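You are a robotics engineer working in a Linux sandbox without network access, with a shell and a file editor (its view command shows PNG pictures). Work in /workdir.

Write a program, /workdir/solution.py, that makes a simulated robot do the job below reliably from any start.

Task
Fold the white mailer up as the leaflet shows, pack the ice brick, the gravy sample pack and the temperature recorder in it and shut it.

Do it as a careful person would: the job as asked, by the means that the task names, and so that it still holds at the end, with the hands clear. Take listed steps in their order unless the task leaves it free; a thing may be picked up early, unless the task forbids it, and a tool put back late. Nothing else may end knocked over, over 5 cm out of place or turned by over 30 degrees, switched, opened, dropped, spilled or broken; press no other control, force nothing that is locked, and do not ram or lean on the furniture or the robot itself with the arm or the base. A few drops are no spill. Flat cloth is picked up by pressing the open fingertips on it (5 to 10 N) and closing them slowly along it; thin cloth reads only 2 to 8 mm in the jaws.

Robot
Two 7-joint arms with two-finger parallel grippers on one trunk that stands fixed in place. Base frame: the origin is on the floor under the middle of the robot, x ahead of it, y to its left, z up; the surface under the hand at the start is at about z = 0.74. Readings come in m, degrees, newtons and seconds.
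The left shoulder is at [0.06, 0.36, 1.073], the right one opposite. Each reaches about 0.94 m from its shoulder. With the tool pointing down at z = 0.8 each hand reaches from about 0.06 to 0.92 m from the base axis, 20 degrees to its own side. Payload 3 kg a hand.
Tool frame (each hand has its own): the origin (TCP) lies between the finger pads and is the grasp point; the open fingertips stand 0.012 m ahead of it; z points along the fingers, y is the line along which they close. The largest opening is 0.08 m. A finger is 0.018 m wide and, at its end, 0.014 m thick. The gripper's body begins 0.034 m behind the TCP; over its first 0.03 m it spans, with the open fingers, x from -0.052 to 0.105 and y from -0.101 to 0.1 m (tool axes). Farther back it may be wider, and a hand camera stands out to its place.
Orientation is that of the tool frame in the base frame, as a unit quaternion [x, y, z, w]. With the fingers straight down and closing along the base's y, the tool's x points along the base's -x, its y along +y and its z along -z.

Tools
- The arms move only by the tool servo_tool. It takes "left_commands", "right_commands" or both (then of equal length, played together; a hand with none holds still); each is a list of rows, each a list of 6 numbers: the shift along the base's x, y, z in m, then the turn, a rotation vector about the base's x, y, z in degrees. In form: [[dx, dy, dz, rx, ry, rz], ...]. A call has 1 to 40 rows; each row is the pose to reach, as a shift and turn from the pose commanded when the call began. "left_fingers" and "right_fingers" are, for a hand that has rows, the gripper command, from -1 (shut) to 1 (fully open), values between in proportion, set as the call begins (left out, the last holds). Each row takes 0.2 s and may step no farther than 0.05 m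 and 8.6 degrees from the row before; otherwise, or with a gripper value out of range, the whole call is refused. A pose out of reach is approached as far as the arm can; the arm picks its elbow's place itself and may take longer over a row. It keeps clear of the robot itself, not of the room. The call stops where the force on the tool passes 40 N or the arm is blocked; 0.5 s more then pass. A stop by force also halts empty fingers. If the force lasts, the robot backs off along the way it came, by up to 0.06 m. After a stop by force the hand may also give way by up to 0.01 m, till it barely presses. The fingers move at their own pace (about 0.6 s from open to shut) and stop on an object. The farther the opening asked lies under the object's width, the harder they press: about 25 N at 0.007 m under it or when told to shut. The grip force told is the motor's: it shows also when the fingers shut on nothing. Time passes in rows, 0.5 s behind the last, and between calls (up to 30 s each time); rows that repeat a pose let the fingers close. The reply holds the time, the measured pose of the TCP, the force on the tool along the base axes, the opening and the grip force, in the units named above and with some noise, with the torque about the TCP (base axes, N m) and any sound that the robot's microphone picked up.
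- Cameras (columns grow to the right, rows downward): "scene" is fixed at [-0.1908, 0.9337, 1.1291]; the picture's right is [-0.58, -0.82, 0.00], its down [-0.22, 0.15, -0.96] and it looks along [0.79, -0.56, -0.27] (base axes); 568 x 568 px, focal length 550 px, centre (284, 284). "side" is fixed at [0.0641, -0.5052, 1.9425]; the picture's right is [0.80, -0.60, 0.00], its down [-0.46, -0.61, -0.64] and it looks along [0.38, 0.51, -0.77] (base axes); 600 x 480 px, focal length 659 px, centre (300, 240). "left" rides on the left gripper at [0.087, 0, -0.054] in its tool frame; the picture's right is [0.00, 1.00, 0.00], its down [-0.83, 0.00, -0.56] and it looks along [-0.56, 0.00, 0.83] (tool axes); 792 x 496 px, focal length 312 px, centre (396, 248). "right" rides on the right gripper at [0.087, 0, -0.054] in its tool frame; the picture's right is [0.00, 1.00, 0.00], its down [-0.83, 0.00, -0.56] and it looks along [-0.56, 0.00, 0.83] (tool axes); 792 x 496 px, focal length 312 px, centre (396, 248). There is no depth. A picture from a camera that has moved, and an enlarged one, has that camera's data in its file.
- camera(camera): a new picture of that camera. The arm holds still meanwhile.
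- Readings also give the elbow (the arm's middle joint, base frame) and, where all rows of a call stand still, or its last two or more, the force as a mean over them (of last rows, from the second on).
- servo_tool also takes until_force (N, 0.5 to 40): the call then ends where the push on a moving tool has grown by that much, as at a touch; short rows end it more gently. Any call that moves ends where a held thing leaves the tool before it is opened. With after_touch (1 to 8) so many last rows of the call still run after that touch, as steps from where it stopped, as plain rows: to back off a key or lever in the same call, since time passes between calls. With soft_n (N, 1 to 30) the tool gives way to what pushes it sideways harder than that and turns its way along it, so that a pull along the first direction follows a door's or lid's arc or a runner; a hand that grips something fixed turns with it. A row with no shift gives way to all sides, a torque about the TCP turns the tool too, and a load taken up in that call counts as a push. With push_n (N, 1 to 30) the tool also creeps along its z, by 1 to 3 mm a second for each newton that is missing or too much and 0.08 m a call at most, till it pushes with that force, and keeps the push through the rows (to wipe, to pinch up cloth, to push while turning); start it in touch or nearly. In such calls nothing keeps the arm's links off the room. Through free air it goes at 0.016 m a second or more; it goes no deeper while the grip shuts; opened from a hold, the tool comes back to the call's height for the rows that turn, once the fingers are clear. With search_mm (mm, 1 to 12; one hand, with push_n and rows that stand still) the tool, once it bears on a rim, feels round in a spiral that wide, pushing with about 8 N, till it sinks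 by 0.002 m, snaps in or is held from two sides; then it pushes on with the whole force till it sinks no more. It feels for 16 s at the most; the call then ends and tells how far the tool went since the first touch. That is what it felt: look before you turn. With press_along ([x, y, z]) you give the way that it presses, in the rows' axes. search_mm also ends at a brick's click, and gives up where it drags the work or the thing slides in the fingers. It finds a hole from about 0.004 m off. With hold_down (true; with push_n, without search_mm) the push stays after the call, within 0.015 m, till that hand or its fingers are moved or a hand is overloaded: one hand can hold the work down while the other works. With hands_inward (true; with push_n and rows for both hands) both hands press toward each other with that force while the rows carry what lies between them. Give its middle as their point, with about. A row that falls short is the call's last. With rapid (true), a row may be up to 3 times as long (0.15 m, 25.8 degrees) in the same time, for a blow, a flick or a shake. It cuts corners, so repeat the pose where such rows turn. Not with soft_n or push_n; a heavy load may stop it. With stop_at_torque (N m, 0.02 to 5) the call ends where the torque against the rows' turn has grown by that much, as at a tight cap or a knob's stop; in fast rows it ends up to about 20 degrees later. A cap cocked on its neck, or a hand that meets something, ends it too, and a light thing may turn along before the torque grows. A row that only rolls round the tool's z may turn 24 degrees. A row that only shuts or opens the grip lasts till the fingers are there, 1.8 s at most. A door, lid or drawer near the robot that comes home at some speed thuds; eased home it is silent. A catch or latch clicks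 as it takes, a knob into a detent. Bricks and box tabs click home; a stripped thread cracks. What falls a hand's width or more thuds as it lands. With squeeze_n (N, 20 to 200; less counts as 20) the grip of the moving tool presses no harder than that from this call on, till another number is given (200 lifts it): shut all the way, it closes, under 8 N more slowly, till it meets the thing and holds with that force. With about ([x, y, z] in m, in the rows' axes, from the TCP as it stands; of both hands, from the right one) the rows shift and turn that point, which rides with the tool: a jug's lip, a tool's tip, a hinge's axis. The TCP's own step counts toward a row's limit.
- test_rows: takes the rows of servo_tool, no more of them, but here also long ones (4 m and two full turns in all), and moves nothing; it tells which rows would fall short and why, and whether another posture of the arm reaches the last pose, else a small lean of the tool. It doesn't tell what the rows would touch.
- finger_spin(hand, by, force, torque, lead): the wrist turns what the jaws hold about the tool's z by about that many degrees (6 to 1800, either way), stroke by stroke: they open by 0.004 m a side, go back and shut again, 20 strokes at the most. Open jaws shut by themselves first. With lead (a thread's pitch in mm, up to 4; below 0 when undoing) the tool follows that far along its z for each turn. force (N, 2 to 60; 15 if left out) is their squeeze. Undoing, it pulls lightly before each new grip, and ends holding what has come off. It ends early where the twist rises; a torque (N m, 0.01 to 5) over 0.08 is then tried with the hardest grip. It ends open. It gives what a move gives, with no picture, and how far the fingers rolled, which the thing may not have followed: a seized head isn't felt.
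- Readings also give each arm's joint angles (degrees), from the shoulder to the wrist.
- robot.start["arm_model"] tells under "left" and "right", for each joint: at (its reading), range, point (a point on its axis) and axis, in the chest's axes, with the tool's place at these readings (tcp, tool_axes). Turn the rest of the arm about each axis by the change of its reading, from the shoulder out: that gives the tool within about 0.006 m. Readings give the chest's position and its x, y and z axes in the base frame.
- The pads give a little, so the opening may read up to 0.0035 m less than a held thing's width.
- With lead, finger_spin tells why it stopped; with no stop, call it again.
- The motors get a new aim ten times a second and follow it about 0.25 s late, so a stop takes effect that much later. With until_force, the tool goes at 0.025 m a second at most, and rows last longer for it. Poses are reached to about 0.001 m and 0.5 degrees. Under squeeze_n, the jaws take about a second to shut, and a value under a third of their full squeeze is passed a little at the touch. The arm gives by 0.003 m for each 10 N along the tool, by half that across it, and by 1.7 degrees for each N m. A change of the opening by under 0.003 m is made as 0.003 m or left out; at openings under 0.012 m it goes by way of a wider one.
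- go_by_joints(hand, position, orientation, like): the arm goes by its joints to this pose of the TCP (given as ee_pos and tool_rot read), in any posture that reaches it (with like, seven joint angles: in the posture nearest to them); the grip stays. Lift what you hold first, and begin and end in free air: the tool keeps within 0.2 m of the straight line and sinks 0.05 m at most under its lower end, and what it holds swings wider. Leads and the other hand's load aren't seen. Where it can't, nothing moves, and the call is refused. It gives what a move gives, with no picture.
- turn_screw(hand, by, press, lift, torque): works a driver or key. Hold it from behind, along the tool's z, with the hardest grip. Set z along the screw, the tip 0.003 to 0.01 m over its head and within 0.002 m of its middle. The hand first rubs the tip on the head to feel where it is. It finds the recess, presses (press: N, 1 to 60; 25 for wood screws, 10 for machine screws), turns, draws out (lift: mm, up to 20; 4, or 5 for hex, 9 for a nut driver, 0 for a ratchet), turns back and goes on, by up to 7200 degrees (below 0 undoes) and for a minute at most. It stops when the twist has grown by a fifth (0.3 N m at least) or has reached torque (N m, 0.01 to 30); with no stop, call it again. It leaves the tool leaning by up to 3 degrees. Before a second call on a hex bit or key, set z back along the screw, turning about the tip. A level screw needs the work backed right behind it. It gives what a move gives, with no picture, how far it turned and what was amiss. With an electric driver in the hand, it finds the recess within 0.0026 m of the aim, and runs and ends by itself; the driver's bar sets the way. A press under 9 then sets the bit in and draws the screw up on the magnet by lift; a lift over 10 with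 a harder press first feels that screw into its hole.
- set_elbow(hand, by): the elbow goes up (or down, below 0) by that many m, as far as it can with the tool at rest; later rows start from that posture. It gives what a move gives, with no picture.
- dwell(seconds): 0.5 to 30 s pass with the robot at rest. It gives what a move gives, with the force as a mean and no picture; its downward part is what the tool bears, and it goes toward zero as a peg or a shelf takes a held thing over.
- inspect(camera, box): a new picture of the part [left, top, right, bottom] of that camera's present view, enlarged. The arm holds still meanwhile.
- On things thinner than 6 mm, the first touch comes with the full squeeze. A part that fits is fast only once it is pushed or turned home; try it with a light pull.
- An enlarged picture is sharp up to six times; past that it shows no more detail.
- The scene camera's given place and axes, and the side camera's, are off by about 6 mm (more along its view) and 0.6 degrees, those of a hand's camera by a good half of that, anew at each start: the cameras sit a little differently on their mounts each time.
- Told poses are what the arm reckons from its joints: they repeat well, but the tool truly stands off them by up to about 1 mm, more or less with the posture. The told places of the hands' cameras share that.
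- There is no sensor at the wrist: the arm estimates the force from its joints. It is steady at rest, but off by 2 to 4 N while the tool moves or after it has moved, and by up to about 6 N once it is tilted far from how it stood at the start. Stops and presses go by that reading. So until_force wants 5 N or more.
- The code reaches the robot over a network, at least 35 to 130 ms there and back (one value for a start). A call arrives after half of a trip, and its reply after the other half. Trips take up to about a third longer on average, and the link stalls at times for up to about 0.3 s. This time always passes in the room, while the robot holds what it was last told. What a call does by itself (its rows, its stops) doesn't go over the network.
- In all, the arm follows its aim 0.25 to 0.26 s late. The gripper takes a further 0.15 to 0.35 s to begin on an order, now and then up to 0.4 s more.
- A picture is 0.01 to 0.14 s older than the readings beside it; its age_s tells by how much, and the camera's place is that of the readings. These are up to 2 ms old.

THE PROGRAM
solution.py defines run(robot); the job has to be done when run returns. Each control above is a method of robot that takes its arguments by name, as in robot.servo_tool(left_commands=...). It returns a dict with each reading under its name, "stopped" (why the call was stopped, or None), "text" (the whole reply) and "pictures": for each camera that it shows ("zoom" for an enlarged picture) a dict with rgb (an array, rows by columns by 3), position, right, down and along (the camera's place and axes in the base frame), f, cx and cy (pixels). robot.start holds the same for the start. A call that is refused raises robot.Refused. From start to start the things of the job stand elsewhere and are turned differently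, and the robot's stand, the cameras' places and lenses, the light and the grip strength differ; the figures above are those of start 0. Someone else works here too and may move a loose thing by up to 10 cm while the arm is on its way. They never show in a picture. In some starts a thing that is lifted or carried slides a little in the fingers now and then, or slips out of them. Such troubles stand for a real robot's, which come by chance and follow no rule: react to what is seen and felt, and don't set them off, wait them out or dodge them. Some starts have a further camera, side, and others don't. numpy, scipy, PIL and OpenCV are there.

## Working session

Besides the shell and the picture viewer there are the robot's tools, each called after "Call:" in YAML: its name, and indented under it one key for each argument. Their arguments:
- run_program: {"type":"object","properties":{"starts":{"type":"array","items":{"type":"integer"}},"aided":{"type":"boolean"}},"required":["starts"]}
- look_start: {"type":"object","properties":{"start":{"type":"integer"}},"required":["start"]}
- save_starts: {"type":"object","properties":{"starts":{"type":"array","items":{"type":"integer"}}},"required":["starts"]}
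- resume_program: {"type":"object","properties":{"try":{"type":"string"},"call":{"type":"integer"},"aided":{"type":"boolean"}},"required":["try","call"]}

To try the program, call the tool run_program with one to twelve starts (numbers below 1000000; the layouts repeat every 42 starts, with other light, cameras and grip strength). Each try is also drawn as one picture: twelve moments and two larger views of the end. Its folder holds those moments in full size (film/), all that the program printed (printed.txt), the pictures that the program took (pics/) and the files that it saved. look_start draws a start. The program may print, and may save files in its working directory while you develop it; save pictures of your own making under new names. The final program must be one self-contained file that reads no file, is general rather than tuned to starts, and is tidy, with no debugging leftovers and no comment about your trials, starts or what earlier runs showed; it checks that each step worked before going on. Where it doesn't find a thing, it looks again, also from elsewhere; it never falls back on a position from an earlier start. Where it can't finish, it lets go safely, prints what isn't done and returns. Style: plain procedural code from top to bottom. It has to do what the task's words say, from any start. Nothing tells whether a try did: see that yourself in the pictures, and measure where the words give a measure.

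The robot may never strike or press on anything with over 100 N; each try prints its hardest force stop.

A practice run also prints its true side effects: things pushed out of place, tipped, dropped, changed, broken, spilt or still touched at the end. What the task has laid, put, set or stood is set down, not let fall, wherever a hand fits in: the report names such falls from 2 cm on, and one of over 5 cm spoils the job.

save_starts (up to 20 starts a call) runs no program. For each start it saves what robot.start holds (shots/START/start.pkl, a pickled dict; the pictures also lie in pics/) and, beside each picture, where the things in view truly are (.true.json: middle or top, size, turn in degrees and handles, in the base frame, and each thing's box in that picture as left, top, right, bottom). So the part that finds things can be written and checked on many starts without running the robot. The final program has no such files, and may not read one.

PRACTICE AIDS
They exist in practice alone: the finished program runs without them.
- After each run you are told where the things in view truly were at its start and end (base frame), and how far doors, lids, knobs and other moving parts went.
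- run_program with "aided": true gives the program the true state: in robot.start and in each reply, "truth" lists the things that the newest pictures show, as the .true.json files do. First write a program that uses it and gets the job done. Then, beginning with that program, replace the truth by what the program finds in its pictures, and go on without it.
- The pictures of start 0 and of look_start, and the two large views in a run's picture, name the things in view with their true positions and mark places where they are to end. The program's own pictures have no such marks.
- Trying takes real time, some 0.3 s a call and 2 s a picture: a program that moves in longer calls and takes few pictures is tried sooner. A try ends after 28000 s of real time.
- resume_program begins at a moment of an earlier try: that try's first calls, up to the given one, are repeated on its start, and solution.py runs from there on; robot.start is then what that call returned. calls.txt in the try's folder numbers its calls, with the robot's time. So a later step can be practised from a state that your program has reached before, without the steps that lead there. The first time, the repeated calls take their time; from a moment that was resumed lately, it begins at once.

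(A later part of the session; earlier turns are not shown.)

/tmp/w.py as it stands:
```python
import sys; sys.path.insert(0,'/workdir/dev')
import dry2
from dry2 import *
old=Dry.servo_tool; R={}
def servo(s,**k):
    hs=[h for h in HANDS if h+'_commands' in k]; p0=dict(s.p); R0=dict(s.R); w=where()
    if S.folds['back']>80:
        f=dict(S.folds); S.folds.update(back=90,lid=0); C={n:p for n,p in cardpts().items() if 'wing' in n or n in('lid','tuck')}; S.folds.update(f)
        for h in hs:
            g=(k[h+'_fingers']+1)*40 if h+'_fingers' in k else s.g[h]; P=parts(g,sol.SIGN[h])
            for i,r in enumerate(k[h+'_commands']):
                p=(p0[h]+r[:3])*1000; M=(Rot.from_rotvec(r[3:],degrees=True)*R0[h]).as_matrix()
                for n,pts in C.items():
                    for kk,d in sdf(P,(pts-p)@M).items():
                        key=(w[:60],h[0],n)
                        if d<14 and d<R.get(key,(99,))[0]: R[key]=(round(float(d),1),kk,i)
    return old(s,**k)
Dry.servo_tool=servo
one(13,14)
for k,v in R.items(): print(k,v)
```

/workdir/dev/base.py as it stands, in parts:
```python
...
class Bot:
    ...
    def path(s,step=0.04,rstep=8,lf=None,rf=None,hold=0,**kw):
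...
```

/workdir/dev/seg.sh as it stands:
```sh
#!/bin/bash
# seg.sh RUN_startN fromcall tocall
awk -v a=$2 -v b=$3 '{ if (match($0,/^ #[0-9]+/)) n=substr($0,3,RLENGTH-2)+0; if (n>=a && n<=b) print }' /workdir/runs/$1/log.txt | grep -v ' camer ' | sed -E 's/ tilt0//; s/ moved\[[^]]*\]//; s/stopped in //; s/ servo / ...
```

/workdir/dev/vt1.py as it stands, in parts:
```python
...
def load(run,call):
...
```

```bash
cd /workdir && for d in runs/084_*; do echo "$(basename $d)"; grep -E 'shut_lid:148[4-7]' $d/log.txt | sed -E 's/ j\[[^]]*\]//g' | cut -c1-110 | tail -4; done | head -70; grep -n "on_lid(94" dev/sol.py
```

```text
084_start0
 #457 1167s servo shut_lid:1484 r9 m[-42.7 0.1 84.4] F[0. -1.3 3.8] g42.1/0
 #458 1169s servo shut_lid:1485 r6 m[-42.7 0.2 80.9] F[-1.5 -2.9 7.8] g41.9/0
 #459 1184s dwell shut_lid:1486 g0.0 g41.9
 #460 1187s servo shut_lid:1487 r9 m[-42.7 0.2 139.1] F[0.5 -2.6 2.1] g42.1/0
084_start1
 #498 1249s servo shut_lid:1484 r9 m[-43.1 -0. 85.1] F[-0.6 -0.5 2.8] g41.8/0
 #499 1251s servo shut_lid:1485 r6 m[-43. 0.2 81. ] F[-1.9 0.2 5.4] g41.8/0
 #500 1267s dwell shut_lid:1486 g0.0 g41.8
 #501 1269s servo shut_lid:1487 r9 m[-42.8 -0.1 138.8] F[-0.7 -0.3 -1.1] g41.8/0
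084_start10
 #450 1178s servo shut_lid:1484 r9 m[-42.7 0.1 84.9] F[0. 1.6 1.7] g41.1/0
 #451 1180s servo shut_lid:1485 r6 m[-42.7 -0. 81.2] F[-1.1 0.3 6.6] g40.8/0
 #452 1196s dwell shut_lid:1486 g0.0 g40.8
 #453 1198s servo shut_lid:1487 r9 m[-43.6 0.2 139.2] F[-0.2 1.2 0.8] g41.1/0
084_start12
 #481 1278s servo shut_lid:1484 r9 m[-43. 0.3 85. ] F[-2.1 0.9 2.3] g42.0/0
 #482 1280s servo shut_lid:1485 r6 m[-42.7 -0. 80.4] F[-3.6 -2.7 5.3] g41.6/0
 #483 1295s dwell shut_lid:1486 g0.0 g41.8
 #484 1298s servo shut_lid:1487 r9 m[-43.2 0.1 139.2] F[-1.1 -0.1 -1.9] g42.0/0
084_start13
 #445 1145s servo shut_lid:1484 r9 m[-43. -0.6 85.3] F[-0.6 1.8 1.4] g42.0/0
 #446 1147s servo shut_lid:1485 r6 m[-42.9 -0.6 80.5] F[-1.4 1. 3.8] g41.9/0
 #447 1162s dwell shut_lid:1486 g0.0 g41.9
 #448 1164s servo shut_lid:1487 r9 m[-43. -0.2 139.4] F[-1. 0.5 -0.6] g42.0/0
084_start17
 #449 1187s servo shut_lid:1484 r9 m[-42.8 0. 84.9] F[0.3 1.2 0.9] g42.0/0
 #450 1189s servo shut_lid:1485 r6 m[-42.5 0.3 81.3] F[-0.5 0.3 3.8] g41.9/0
 #451 1204s dwell shut_lid:1486 g0.0 g41.9
 #452 1207s servo shut_lid:1487 r9 m[-42.8 -0.4 139.1] F[1.3 -0.3 0.3] g42.0/0
084_start18
 #441 1162s servo shut_lid:1484 r9 m[-43. 0.1 84.6] F[-1.2 -0.7 0. ] g41.1/0
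 #442 1163s servo shut_lid:1485 r6 m[-42.9 0.1 81.1] F[-2.7 -1.9 4.7] g41.0/0
 #443 1179s dwell shut_lid:1486 g0.0 g41.0
 #444 1181s servo shut_lid:1487 r9 m[-42.4 0.1 138.6] F[-0.1 -1.1 -0.8] g41.1/0
084_start19
 #468 1177s servo shut_lid:1484 r9 m[-43.1 -0.1 84.9] F[-0.6 1.3 1.7] g41.8/0
 #469 1179s servo shut_lid:1485 r6 m[-42.9 0. 81.2] F[-2.3 0.7 6.3] g41.8/0
 #470 1194s dwell shut_lid:1486 g0.0 g41.8
 #471 1197s servo shut_lid:1487 r9 m[-43. -0.2 138.3] F[1. 1.9 0.8] g41.9/0
084_start4
 #484 1262s servo shut_lid:1484 r9 m[-42. 0.2 92.3] F[-2.9 -5.2 16.5] g41.6/0
 #485 1264s servo shut_lid:1485 r6 m[-41.1 0.5 91.8] F[-4. -9.3 27. ] g41.3/0
 #486 1279s dwell shut_lid:1486 g0.0 g41.3
 #487 1281s servo shut_lid:1487 r9 m[-43.2 -0.3 138.8] F[-0.2 -0.8 -0.4] g41.9/0
084_start5
 #462 1191s servo shut_lid:1484 r9 m[-42.7 0.1 84.7] F[3.2 2.1 1.8] g41.1/0
 #463 1192s servo shut_lid:1485 r6 m[-42.5 -0. 81.4] F[0.7 -2.7 7.3] g40.8/0
 #464 1208s dwell shut_lid:1486 g0.0 g41.1
 #465 1210s servo shut_lid:1487 r9 m[-43.5 -0.1 139.5] F[2.6 1.4 0.6] g41.1/0
084_start7
 #501 1238s servo shut_lid:1484 r9 m[-43.2 0. 84.9] F[1.6 1.2 1.3] g42.0/0
 #502 1240s servo shut_lid:1485 r6 m[-42.8 0.1 81. ] F[0.5 -0.2 5.3] g41.8/0
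 #503 1255s dwell shut_lid:1486 g0.0 g41.8
 #504 1257s servo shut_lid:1487 r9 m[-42.9 0.2 139.2] F[0.2 0.7 -1.4] g42.0/0
1485:    go(RIGHT, on_lid(94, reach, 0), step=2, rest=3)
```

```bash
cd /workdir && grep -E '^(==|V |P |CHECK|WITH)' runs/084_start4/log.txt | sed -n '/== 9/,$p' | cut -c1-220 | head -60
```

```text
== 9 roll_side ('right',) after call 292 t=711.9
V r ok a0.84/151 10s at[530.2 132.4 -0.3] moved[0.5 -0.5 -0.4] err[-0.8 -2.6 0.7] tilt1 back=90/90 Li?=5/1 Lbe?=80/86 Ro=92 Rt=88 Ri=92/91
CHECK side_is_locked True
== 10 roll_side ('left',) after call 312 t=773.9
V l ok a0.81/215 12s at[543.5 33.8 -0. ] moved[-1.5 3.8 -0. ] err[-0.5 0.8 -0. ] tilt0 back=90/90
V l ok a0.95/146 6s at[542.4 31.3 0.4] moved[-1. -2.5 0.5] err[-1.6 -0.7 0.4] tilt0 back=90/89 Lo=91 Lt=88 Li=92/90
CHECK side_is_locked True
== 11 stand_for_packing () after call 345 t=851.8
V l ok a0.97/145 4s at[478. 79.3 -0.2] moved[0. -0.7 -0.2] err[-2. -1.7 -0.2] tilt0 back=90/89
V r ok a0.86/214 4s at[479.3 80.8 -0.2] moved[1.2 1.5 -0. ] err[-0.7 -0.2 -0.2] tilt0 front=88/89 Lw?=-9/82
== 12 pack ('ice brick',) after call 357 t=875.3
V r ok a0.79/166 6s at[485.5 83.9 -7. ] moved[6.3 3.2 -6.8] err[1.5 -0.1 -0. ] tilt0 Lw?=-10/75
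P ice brick True i[-1.7 26.1 11.  -1.   0. ] g[ 214.1 -310.     8.     7.     0. ] t[  76.2 -327.     8.     7.     0. ]
CHECK is_packed True
== 13 pack ('gravy sample pack',) after call 373 t=908.5
V r ok a0.76/172 5s at[485.4 84.5 -7.1] moved[-0.1 0.6 -0.1] err[1.4 0.5 -0.1] tilt0 Lw?=-10/75
P gravy sample pack True i[-1.6 25.5 11.  -0.9  0. ] g[  4.1 -28.2  11.    0.1   0. ] t[  76.7 -327.5    8.     7.1    0. ]
CHECK is_packed True
== 14 pack ('temperature recorder',) after call 388 t=944.7
V r ok a0.74/173 6s at[485.2 84.3 -7. ] moved[-0.2 -0.2 0.1] err[1.2 0.3 -0. ] tilt0 Lw?=-10/71
P temperature recorder True i[-1.4 25.7 11.  -1.   0. ] g[  4.2 -28.   11.    0.    0. ] t[ 3.9 -0.8 28.   0.   0. ]
CHECK is_packed True
== 15 fold_tuck () after call 404 t=980.7
V l ok a0.84/232 5s at[484. 83.2 -6.8] moved[-1.2 -1.1 0.2] err[-0. -0.8 0.2] tilt0 Lw?=-10/71
V r ok a0.87/157 4s at[487.2 86.2 -6.5] moved[3.2 3. 0.3] err[2.2 4.2 0.5] tilt0 back=90/89 lid=-0/-0 Lw?=-10/100
V r ok a0.73/173 4s at[486.9 85.8 -6.4] moved[-0.3 -0.4 0.1] err[1.9 3.8 0.6] tilt0 lid=0/0 tuck=57 Lw?=-10/100
CHECK tuck_is_folded True
== 16 fold_wing ('right',) after call 425 t=1043.5
V r ok a0.74/174 5s at[487. 86.2 -6.5] moved[0. 0.4 -0.1] err[2. 4.2 0.5] tilt0 back=90/89 lid=1/0 Lw?=-10/100
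V r ok a0.75/175 7s at[486.9 86.6 -6.2] moved[-0. 0.4 0.4] err[1.9 4.6 0.8] tilt0 lid=1/-0 Lw?=-10/100 Rw=93/94
CHECK wing_is_folded True
== 17 fold_wing ('left',) after call 435 t=1084.6
V r ok a0.89/216 2s at[485.8 83.3 -6.6] moved[-1.2 -3.3 -0.4] err[0.8 1.3 0.4] tilt0 Lw?=-10/83 Rw?=90/94
V l ok a0.86/166 6s at[486.1 82.2 -6.4] moved[0.3 -1.2 0.2] err[1.1 -1.8 0.6] tilt0 back=90/90 lid=1/-0 Lw?=12/82 Rw?=88/100
V l ok a0.87/167 3s at[486.3 81.5 -6.3] moved[0.2 -0.7 0. ] err[1.3 -2.5 0.7] tilt0 lid=0/-0 Lw=90/92 Rw?=88/100
CHECK wing_is_folded True
== 18 shut_lid () after call 456 t=1160.8
V r ok a0.89/225 2s at[485.6 83.5 -6.5] moved[-0.7 2.1 -0.2] err[0.6 -0.5 0.5] tilt0 back=90/90 lid=1/-0 Lw?=95/92 Rw?=92/95
V r ok a0.92/158 2s at[484. 84.3 -5.5] moved[-1.5 0.8 1. ] err[-2. 0.3 0.5] tilt0 lid=82/83 tuck?=89/96 Rw?=91/94
CHECK lid_is_shut FAILED
V r ok a0.90/137 2s at[484.1 84. -5.5] moved[0.1 -0.3 0. ] err[-1.9 0. 0.5] tilt0 back=90/91 lid=80/83 tuck?=89/96 Rw?=91/94
V r ok a0.95/167 1s at[483.6 85.6 -4.9] moved[-0.5 1.5 0.5] err[-0.4 1.6 0.1] tilt0 lid=84/84 tuck?=89/95 Rw?=91/94
CHECK lid_is_shut True
WITHDRAW None
```

```bash
cd /workdir && grep -n "def parts" -A22 dev/dry.py | cut -c1-220; W=150 dev/seg.sh 084_start4 313 346 | sed -E 's/ j\[[^]]*\]//g' | head -40; OMP_NUM_THREADS=1 python3 /tmp/w.py
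```

```text
8:def parts(gap,k=0):
9-    g=gap/2; I=np.eye(3); ry=lambda a:Rot.from_euler('y',a,degrees=True).as_matrix(); rx=lambda a:Rot.from_euler('x',a,degrees=True).as_matrix()
10-    P={'body':((0,0,-47),(21,101,13),I),'body2':((0,0,-83),(31,101,23),I),'aux':((-42,0,-62),(10,13,18),I),'cam':((87,0,-54),(13,13,15),ry(-34)),
11-       'strut':((60,0,-83),(34,5,5),ry(-35)),'wrist':((0,0,-180),(42,42,75),I)}
12-    if k: P['bulge']=((0,k*55,-140),(26,33,27),I)
13-    for s in(1,-1):
14-        P[f'tip{s}']=((0,s*(g+7),3),(9,7,9),I); P[f'fin{s}']=((0,s*(g+15),-20),(10,6,16),rx(22*s))
15-    return {k:(np.array(c,float),np.array(h,float),R) for k,(c,h,R) in P.items()}
16-def samples(P):
17-    o={}
18-    for k,(c,h,R) in P.items():
19-        ax=[np.linspace(-x,x,max(2,int(2*x/14)+1)) for x in h]
20-        o[k]=np.stack(np.meshgrid(*ax),-1).reshape(-1,3)@R.T+c
21-    return o
22-def sdf(P,pts):
23-    o={}
24-    for k,(c,h,R) in P.items():
25-        d=np.abs((pts-c)@R)-h; o[k]=(np.linalg.norm(np.maximum(d,0),axis=1)+np.minimum(d.max(1),0)).min()
26-    return o
27-def handhand(a,b):
28-    best=(1e9,'')
29-    for (p1,R1,g1),(p2,R2,g2),sg in((a,b,1),(b,a,-1)):
30-        for k,s in samples(parts(g1,sg)).items():
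 #313 782s pinch_front:969 r4 m[-82.7 -143.8 200.4] F[-1. 0. 0.9] g80.0/0
 #314 785s pinch_front:970 r10 m[-62.1 -53.7 104.9] F[0.1 0.4 -0.1] g40.0/0
 #315 786s pinch_front:971 r6 m[-61.2 -70.4 60.3] F[0.7 0.2 0. ] g40.0/0
 #316 788s pinch_front:972 r5 m[-61.1 -70.5 60.3] F[1.1 0. 0. ] g2.9/21
 #317 790s release_front:996 l5 m[-61.5 72.1 59.8] F[1.1 1.3 -0.4] g39.7/0
 #318 792s release_front:1000 l5 m[-61.9 72.2 169.4] F[0.5 0.1 -1.5] g39.7/0
 #319 795s go_home:371 l11 m[-61.9 287.9 299.8] F[0.5 1.4 0.9] g39.7/0
 #320 795s pinch_front:981 r1 m[-61.2 -70.5 60.1] F[0.3 0.3 0.2] g2.9/22
 #321 797s pinch_front:982 r6 m[-60.9 -70.3 59.1] F[-0.4 0.5 1. ] g2.9/22
 #322 798s pinch_front:984 r1 m[-61.1 -70.4 59.7] F[-0.1 0.2 0.5] g2.9/23
 #323 800s carry:1025 r7 m[-60.6 -69.9 67.1] F[-0.6 0.1 0.1] g2.9/22
 #324 801s carry:1028 r2 m[-60.5 -70.3 60.2] F[-0.9 -0.5 0.3] g2.9/22
 #325 804s look:671 l8 m[10. 174.9 299.9] F[-0.9 2.2 -0.4] g79.7/0
 #326 805s go_by go_by_joints:342 l [-4, -3, 21, 127, 1, 56, -74] e[0.3 -0.2 -0.2] 
V l ok a0.81/215 12s at[543.5 33.8 -0. ] err[-0.5 0.8 -0. ] back=90/90
 #328 816s roll_side:1340 l24 m[-4.8 220.2 72.3] F[2.1 0.6 -2.7] g45.8/0
 #329 820s roll_side:1341 l16 m[-3.3 100.8 83.1] F[0.8 11.3 -2.8] g44.8/0
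 #330 824s roll_side:1342 l15 m[-4.8 77.3 47.9] F[0.9 1.5 4. ] g46.1/1
 #331 826s roll_side:1343 l7 m[-5.2 83. 43.9] F[-1.9 -0.5 1.8] g34.6/1
 #332 827s roll_side:1344 l6 m[-5.3 86.6 42.8] F[-0.7 -1.2 -0.2] g25.0/1
 #333 829s roll_side:1345 l6 m[-5.3 91. 44.3] F[-2.2 -4.3 3.7] g19.2/22
 #334 830s dwell roll_side:1348 g19.2 g2.9
 #335 832s roll_side:1350 l4 m[-5. 90.7 42.6] F[-0.2 0.3 0.2] g27.5/1
 #336 833s roll_side:1351 l6 m[-4.8 94.3 44.3] F[-0.8 -0.6 3.8] g9.0/22
 #337 835s roll_side:1357 l5 m[-5. 94.3 44.3] F[0.1 -0.8 -1.3] g10.2/1
 #338 838s roll_side:1358 l11 m[-4.4 93.9 38.1] F[-2. 0.2 11.1] g9.6/1 heard: click, click
 #339 840s roll_side:1359 l5 m[-5. 94.4 43.3] F[-1.5 0.7 -2.9] g39.7/0
 #340 843s roll_side:1361 l12 m[-4.3 93.4 37.5] F[-4.8 1.9 14.2] g39.7/0
 #341 845s roll_side:1365 l7 m[-14.8 93.6 134.6] F[0.5 0.3 -1.3] g39.7/0
 #342 849s look:671 l18 m[10.1 175.2 299.8] F[0.6 0.6 -0.1] g79.7/0
 #343 851s go_by go_by_joints:342 l [20, -3, -2, 127, 0, 56, -73] e[0.1 0.2 0.1] 
 #344 852s go_by go_by_joints:342 l [4, -4, 13, 127, 1, 56, -74] e[0.1 0.1 0. ] 
V l ok a0.95/146 6s at[542.4 31.3 0.4] err[-1.6 -0.7 0.4] back=90/89 Lo=91 Lt=88 Li=92/90
CHECK side_is_locked True
== 11 stand_for_packing () after call 345 t=851.8
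 #346 857s go_home:371 l8 m[-70.2 389.4 299.6] F[1.3 0.7 -0.4] g79.7/0
('fold_back:1229', 'r', 'lid') (-29.5, 'wrist', 29)
('fold_back:1229', 'r', 'left wing') (-21.3, 'body2', 27)
('fold_back:1229', 'r', 'tuck') (-38.5, 'wrist', 29)
('fold_back:1230', 'r', 'lid') (-41.5, 'wrist', 18)
('fold_back:1230', 'r', 'tuck') (-38.5, 'wrist', 18)
('fold_back:1230', 'r', 'left wing') (-17.8, 'body2', 0)
('fold_back:1232', 'r', 'lid') (-41.3, 'wrist', 0)
('fold_back:1232', 'r', 'tuck') (-38.5, 'wrist', 1)
('fold_back:1232', 'r', 'left wing') (-19.6, 'body2', 2)
('carry:1025<hold_front:1039<fold_ears:1263', 'l', 'lid') (-19.6, 'body2', 0)
('carry:1025<hold_front:1039<fold_ears:1263', 'l', 'tuck') (-21.3, 'bulge', 1)
('carry:1025<hold_front:1039<fold_ears:1263', 'l', 'left wing') (-11.6, 'wrist', 1)
('swing_ear:1256<fold_ears:1268', 'r', 'right wing') (1.5, 'cam', 9)
('swing_ear:1257<fold_ears:1268', 'r', 'right wing') (5.7, 'cam', 3)
('fold_ears:1271', 'r', 'right wing') (6.6, 'body', 12)
('swing_ear:1256<fold_ears:1268', 'l', 'left wing') (1.5, 'cam', 9)
('swing_ear:1257<fold_ears:1268', 'l', 'left wing') (5.7, 'cam', 3)
('fold_ears:1271', 'l', 'left wing') (6.6, 'body', 12)
('raise_side:1300', 'r', 'lid') (5.2, 'body2', 3)
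('raise_side:1300', 'r', 'right wing') (5.1, 'body2', 3)
('raise_side:1300', 'r', 'tuck') (11.8, 'body2', 3)
('raise_side:1303', 'r', 'lid') (8.0, 'body2', 0)
('raise_side:1303', 'r', 'right wing') (7.9, 'body2', 0)
('raise_side:1305', 'l', 'tuck') (11.9, 'aux', 2)
('raise_side:1305', 'l', 'lid') (11.9, 'aux', 3)
('raise_side:1305', 'l', 'left wing') (11.9, 'aux', 3)
('raise_side:1307', 'l', 'lid') (11.9, 'aux', 0)
('raise_side:1307', 'l', 'tuck') (11.9, 'aux', 0)
('raise_side:1307', 'l', 'left wing') (11.9, 'aux', 0)
('carry:1025<hold_front:1039<raise_side:1297', 'l', 'lid') (5.1, 'body', 0)
('carry:1025<hold_front:1039<raise_side:1297', 'l', 'tuck') (12.4, 'body2', 0)
('raise_side:1300', 'l', 'lid') (5.2, 'body2', 3)
('raise_side:1300', 'l', 'left wing') (5.1, 'body2', 3)
('raise_side:1300', 'l', 'tuck') (11.8, 'body2', 3)
('raise_side:1303', 'l', 'lid') (8.0, 'body2', 0)
('raise_side:1303', 'l', 'left wing') (7.9, 'body2', 0)
('raise_side:1305', 'r', 'tuck') (11.9, 'aux', 7)
('raise_side:1305', 'r', 'lid') (11.9, 'aux', 7)
('raise_side:1305', 'r', 'right wing') (11.9, 'aux', 7)
('raise_side:1307', 'r', 'lid') (11.9, 'aux', 1)
('raise_side:1307', 'r', 'tuck') (11.9, 'aux', 1)
('raise_side:1307', 'r', 'right wing') (11.9, 'aux', 0)
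('roll_side:1341', 'r', 'right wing') (11.9, 'aux', 13)
('roll_side:1342', 'r', 'right wing') (11.9, 'aux', 14)
('roll_side:1342', 'r', 'lid') (11.9, 'aux', 14)
('roll_side:1343', 'r', 'lid') (11.9, 'aux', 6)
('roll_side:1343', 'r', 'right wing') (11.9, 'aux', 6)
('roll_side:1344', 'r', 'lid') (11.9, 'aux', 5)
('roll_side:1344', 'r', 'right wing') (11.9, 'aux', 5)
('roll_side:1345', 'r', 'lid') (11.9, 'aux', 5)
('roll_side:1345', 'r', 'right wing') (11.9, 'aux', 5)
('roll_side:1357', 'r', 'lid') (11.9, 'aux', 4)
('roll_side:1357', 'r', 'right wing') (11.9, 'aux', 4)
('roll_side:1358', 'r', 'lid') (11.9, 'aux', 10)
('roll_side:1358', 'r', 'right wing') (11.9, 'aux', 10)
('roll_side:1359', 'r', 'lid') (11.9, 'aux', 4)
('roll_side:1359', 'r', 'right wing') (11.9, 'aux', 4)
('roll_side:1361', 'r', 'lid') (11.9, 'aux', 11)
('roll_side:1361', 'r', 'right wing') (11.9, 'aux', 11)
('roll_side:1365', 'r', 'lid') (13.3, 'aux', 0)
('roll_side:1365', 'r', 'right wing') (13.3, 'aux', 0)
('roll_side:1341', 'l', 'left wing') (11.9, 'aux', 12)
('roll_side:1342', 'l', 'left wing') (11.9, 'aux', 0)
('roll_side:1342', 'l', 'lid') (11.9, 'aux', 8)
('roll_side:1343', 'l', 'lid') (11.9, 'aux', 0)
('roll_side:1343', 'l', 'left wing') (11.9, 'aux', 0)
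('roll_side:1344', 'l', 'lid') (11.9, 'aux', 0)
('roll_side:1344', 'l', 'left wing') (11.9, 'aux', 0)
('roll_side:1345', 'l', 'lid') (11.9, 'aux', 0)
('roll_side:1345', 'l', 'left wing') (11.9, 'aux', 0)
('roll_side:1357', 'l', 'lid') (11.9, 'aux', 0)
('roll_side:1357', 'l', 'left wing') (11.9, 'aux', 0)
('roll_side:1358', 'l', 'lid') (11.9, 'aux', 0)
('roll_side:1358', 'l', 'left wing') (11.9, 'aux', 0)
('roll_side:1359', 'l', 'lid') (11.9, 'aux', 0)
('roll_side:1359', 'l', 'left wing') (11.9, 'aux', 0)
('roll_side:1361', 'l', 'lid') (11.9, 'aux', 0)
('roll_side:1361', 'l', 'left wing') (11.9, 'aux', 0)
('roll_side:1365', 'l', 'lid') (13.3, 'aux', 0)
('roll_side:1365', 'l', 'left wing') (13.3, 'aux', 0)
('pack:915', 'r', 'lid') (2.9, 'aux', 4)
('pack:915', 'r', 'tuck') (2.9, 'aux', 4)
('pack:917', 'r', 'lid') (2.9, 'aux', 13)
('pack:917', 'r', 'tuck') (5.0, 'aux', 0)
('pack:918', 'r', 'lid') (-0.1, 'aux', 2)
('pack:918', 'r', 'tuck') (9.9, 'wrist', 2)
('pack:921', 'r', 'lid') (-0.1, 'aux', 4)
('pack:921', 'r', 'tuck') (9.9, 'wrist', 4)
('pack:923', 'r', 'lid') (4.9, 'aux', 0)
('pack:923', 'r', 'tuck') (12.9, 'aux', 4)
```

```bash
cd /workdir && cat dev/vt1.py | head -30; python3 - <<'E'
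import pickle,glob
for f in sorted(glob.glob('/workdir/runs/084_start4/views/03*mailer.pkl')):
    d=pickle.load(open(f,'rb')); t=d['truth']; print(f[-20:],d['where'],d['view']['hand'],t.get('white mailer left lid wing',{}).get('now'), round(d['S']['folds']['left wing'],1))
E
W=150 dev/seg.sh 084_start4 346 372 | sed -E 's/ j\[[^]]*\]//g'; ls runs/084_start4/pics | sed -n '20,60p' | tr '\n' ' '
```

```text
# load saved views of a run
import sys,json,pickle,glob,os,time; sys.path.insert(0,'/workdir/dev')
import sol
from sol import *
from PIL import Image
np.set_printoptions(precision=1,suppress=True,linewidth=200)
TN = {'front': 'front wall', 'back': 'back wall', 'lid': 'lid', 'tuck': 'tuck flap'}
for _h in HANDS:
    TN.update({f'{_h} outer': f'{_h} outer wall', f'{_h} top': f'{_h} wall top', f'{_h} inner': f'{_h} inner wall',
               f'{_h} back ear': f'{_h} back ear', f'{_h} front ear': f'{_h} front ear', f'{_h} wing': f'{_h} lid wing'})
def short(n):
    w = n.split()
    return n if len(w) == 1 else w[0][0].upper() + ''.join(x[0] for x in w[1:])
def rundir(run):
    return glob.glob(f'/workdir/runs/{int(run):03d}_*')[0] if str(run).isdigit() else '/workdir/runs/'+run
def load(run,call):
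    d=rundir(run); b=pickle.load(open(glob.glob(f'{d}/views/{call:04d}_*.pkl')[0],'rb'))
    vars(S).update(b['S']); v=b['view']; best=None
    for j in sorted(glob.glob(f'{d}/pics/*_{v["hand"]}.json')):
        J=json.load(open(j)); e=np.abs(1000*np.array(J['position'])-v['position']).sum()
        if e<0.02: best=(best or [])+[j]
    # the same pose may be used more than once: take the one of the same rank
    same=[f for f in sorted(glob.glob(f'{d}/views/*.pkl')) if np.abs(pickle.load(open(f,'rb'))['view']['position']-v['position']).sum()<0.02]
    calls=sorted({int(os.path.basename(f)[:4]) for f in same}); j=best[min(calls.index(call),len(best)-1)]
    J=json.load(open(j)); rgb=np.array(Image.open(j[:-4]+'png').convert('RGB'))
    class R:
        def camera(s,camera): return {'pictures':{camera:dict(rgb=rgb,position=v['position']/1000,right=v['axes'][0],down=v['axes'][1],along=v['axes'][2],f=v['focal'],cx=v['centre'][0]+.5,cy=v['centre'][1]+.5)}}
    S.robot=R(); view=take_picture(v['hand']); T=b['truth']; place=folds=None
    if T and 'white mailer' in T:
        m=T['white mailer']; place=V(1000*m['centre'][0],1000*m['centre'][1],wrap(m['yaw']+90,S.place[2]))
iews/0312_mailer.pkl fit_mailer:1624<look:675 right 7.5 0.0
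iews/0327_mailer.pkl fit_mailer:1624<look:675 left 7.5 8.2
iews/0345_mailer.pkl fit_mailer:1624<look:675 left None 7.5
iews/0351_mailer.pkl fit_mailer:1624<look:675 left None 13.9
iews/0357_mailer.pkl fit_mailer:1624<look:675 right 82.4 14.4
iews/0373_mailer.pkl fit_mailer:1624<look:675 right 75.4 -8.8
iews/0388_mailer.pkl fit_mailer:1624<look:675 right 75.4 -10.3
 #346 857s go_home:371 l8 m[-70.2 389.4 299.6] F[1.3 0.7 -0.4] g79.7/0
 #347 858s go_by go_by_joints:342 l [-22, -22, 13, 146, 6, 56, -103] e[-0.3 -0.1 -0.2] 
 #348 860s carry:1025 r6 m[-58.3 -70.9 67.3] F[0.3 0.3 0.2] g2.9/22
 #349 860s carry:1028 r2 m[-58.8 -70.9 59.8] F[-0.7 -0.8 -0.3] g2.9/22
 #350 863s look:671 l7 m[9.8 174.5 300.1] F[1. -0.2 -0.6] g79.7/0
V l ok a0.97/145 4s at[478. 79.3 -0.2] err[-2. -1.7 -0.2] back=90/89
 #352 868s go_home:371 l7 m[-9.1 340.8 299.7] F[2.3 -0.1 0.6] g79.7/0
 #353 870s release_front:996 r5 m[-58.5 -70.3 59.9] F[-0.6 0.4 0. ] g39.7/0
 #354 871s release_front:999 r6 m[-58.3 -70.2 51.8] F[-0.9 0.9 0.6] g39.7/0
 #355 873s release_front:1000 r5 m[-58.8 -70.6 161.7] F[-1.3 -0.3 0.5] g39.7/0
 #356 875s look:671 r9 m[10.2 -175.3 299.7] F[-0.5 -1.2 1.5] g79.7/0
V r ok a0.86/214 4s at[479.3 80.8 -0.2] err[-0.7 -0.2 -0.2] front=88/89 Lw?=-9/82
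== 12 pack ('ice brick',) after call 357 t=875.3
 #358 882s find_item:763 r20 m[-98. -331.3 95.6] F[-1.8 -0.9 2.4] g79.7/0
I ice brick [ 379.3 -249.3    0.3] err[-2.7  0.7  0.3]
 #360 884s pick:839 r3 m[-98. -330.5 42.7] F[-0.4 0.2 0.3] g79.7/0
 #361 886s pick:840 r6 m[-99.1 -330.8 20.6] F[-0.7 -0.2 0.8] g79.7/0
 #362 888s pick:842 r5 m[-99. -330.8 20.6] F[-0.6 -0.2 0.8] g51.5/22
 #363 889s pick:846 r3 m[-99. -330.9 48.2] F[0.5 -0.2 -1. ] g51.5/22
 #364 890s pack:911 r3 m[-19.3 -289.7 48.8] F[0. -0.5 0.2] g51.5/22
 #365 893s pack:913 r14 m[-20.2 27.8 111.4] F[-0.1 -0.2 -0.2] g51.5/22
 #366 895s pack:915 r5 m[4.2 27.5 105.8] F[-0.9 -0.5 -0.9] g51.5/22
 #367 897s <genexpr>:917 r14 m[3.7 27.7 74.8] F[-0.1 0.7 -1.7] g51.8/22 STOP row 9 (right hand): changed by as much as was a
 #368 899s <genexpr>:917 r8 m[3.8 29. 52. ] F[-0.1 0.8 -0.5] g51.8/22 STOP row 7 (right hand): changed by as much as was ask
 #369 901s pack:921 r5 m[4.1 28.4 52.5] F[-0.5 0.9 0.6] g60.8/0
 #370 902s pack:923 r5 m[-11.2 28.1 130.5] F[1. 0. -0.3] g60.8/0
 #371 904s pack:924 r8 m[-19.6 -275.9 151.2] F[-0.4 0.1 0. ] g60.8/0
 #372 908s look:671 r17 m[-14.7 -20.7 290.7] F[-0.2 -1. 0.9] g79.7/0
019_right.png 021_right.json 021_right.png 023_right.json 023_right.png 026_right.json 026_right.png 039_right.json 039_right.png 052_right.json 052_right.png 069_right.json 069_right.png 072_right.json 072_right.png 087_right.json 087_right.png 102_right.json 102_right.png 128_right.json 128_right.png 131_right.json 131_right.png 143_left.json 143_left.png 153_left.json 153_left.png 165_right.json 165_right.png 181_right.json 181_right.png 193_right.json 193_right.png 213_right.json 213_right.png 227_right.json 227_right.png 234_left.json 234_left.png 249_right.json 249_right.png 
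```

```bash
cd /workdir && ls runs/084_start4/pics | grep png | sed -n '28,45p' | tr '\n' ' '; cat > /tmp/a.py <<'E'
exec(open('/workdir/dev/vt1.py').read())
ims=[]
for c in (327,345,351,357):
    r=load('084_start4',c); v=r[0] if isinstance(r,tuple) else r
    ims.append(v.rgb.astype(np.uint8))
Image.fromarray(np.vstack([np.hstack(ims[:2]),np.hstack(ims[2:])])).save('/tmp/m.png')
E
python3 /tmp/a.py
```

```text
227_right.png 234_left.png 249_right.png 264_right.png 284_left.png 299_left.png 311_left.png 327_right.png 339_right.png 361_right.png 376_left.png 395_left.png 402_left.png 408_right.png 410_right.png 425_right.png 427_right.png 440_right.png 
```

View /tmp/m.png

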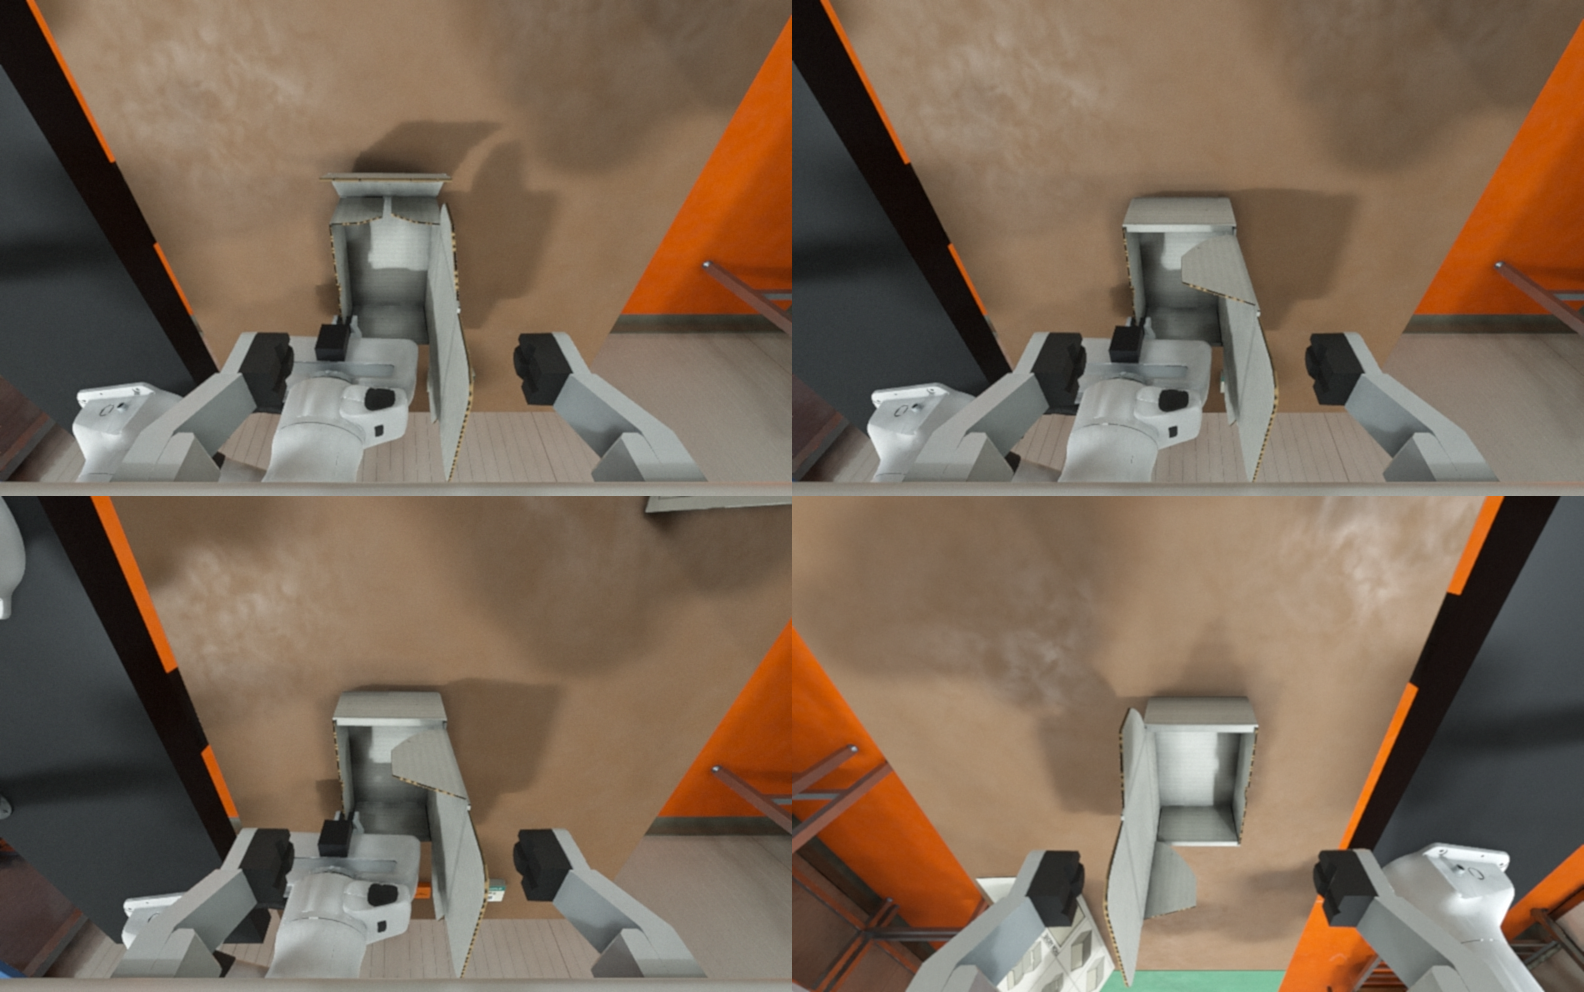

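```bash
cd /workdir && python3 - <<'E'
import pickle,glob,os
for r in sorted(glob.glob('/workdir/runs/084_*')+glob.glob('/workdir/runs/078_*')):
    st={k:pickle.load(open(f'{r}/state_{k:02d}.pkl','rb'))['n'] for k in range(19) if os.path.exists(f'{r}/state_{k:02d}.pkl')}
    o=[]; last={'left':0,'right':0}
    for f in sorted(glob.glob(r+'/views/*mailer.pkl')):
        d=pickle.load(open(f,'rb')); t=d['truth']; n=int(os.path.basename(f)[:4]); k=max(k for k in st if st[k]<n)
        if k>14: break
        for h in last:
            a=(t or {}).get(f'white mailer {h} lid wing',{}).get('now')
            if a is not None and abs(a-last[h])>2: o.append(f's{k}{h[0]}={a:.0f}'); last[h]=a
    print(os.path.basename(r),' '.join(o))
E
```

```text
078_start1 
078_start11 s6l=4
078_start13 s6l=4
078_start14 s6l=6
078_start15 s6l=4
078_start16 s6l=6
078_start2 s6l=5
078_start3 s6l=6
078_start5 
078_start6 s6l=6
078_start8 s6l=5
078_start9 s6l=2
084_start0 s6l=4
084_start1 
084_start10 s6l=7
084_start12 s6l=6
084_start13 s6l=5
084_start17 s6l=6
084_start18 s6l=4
084_start19 s6l=8
084_start4 s6l=8 s11l=82 s12l=75 s14l=71
084_start5 s6l=7
084_start7 
```

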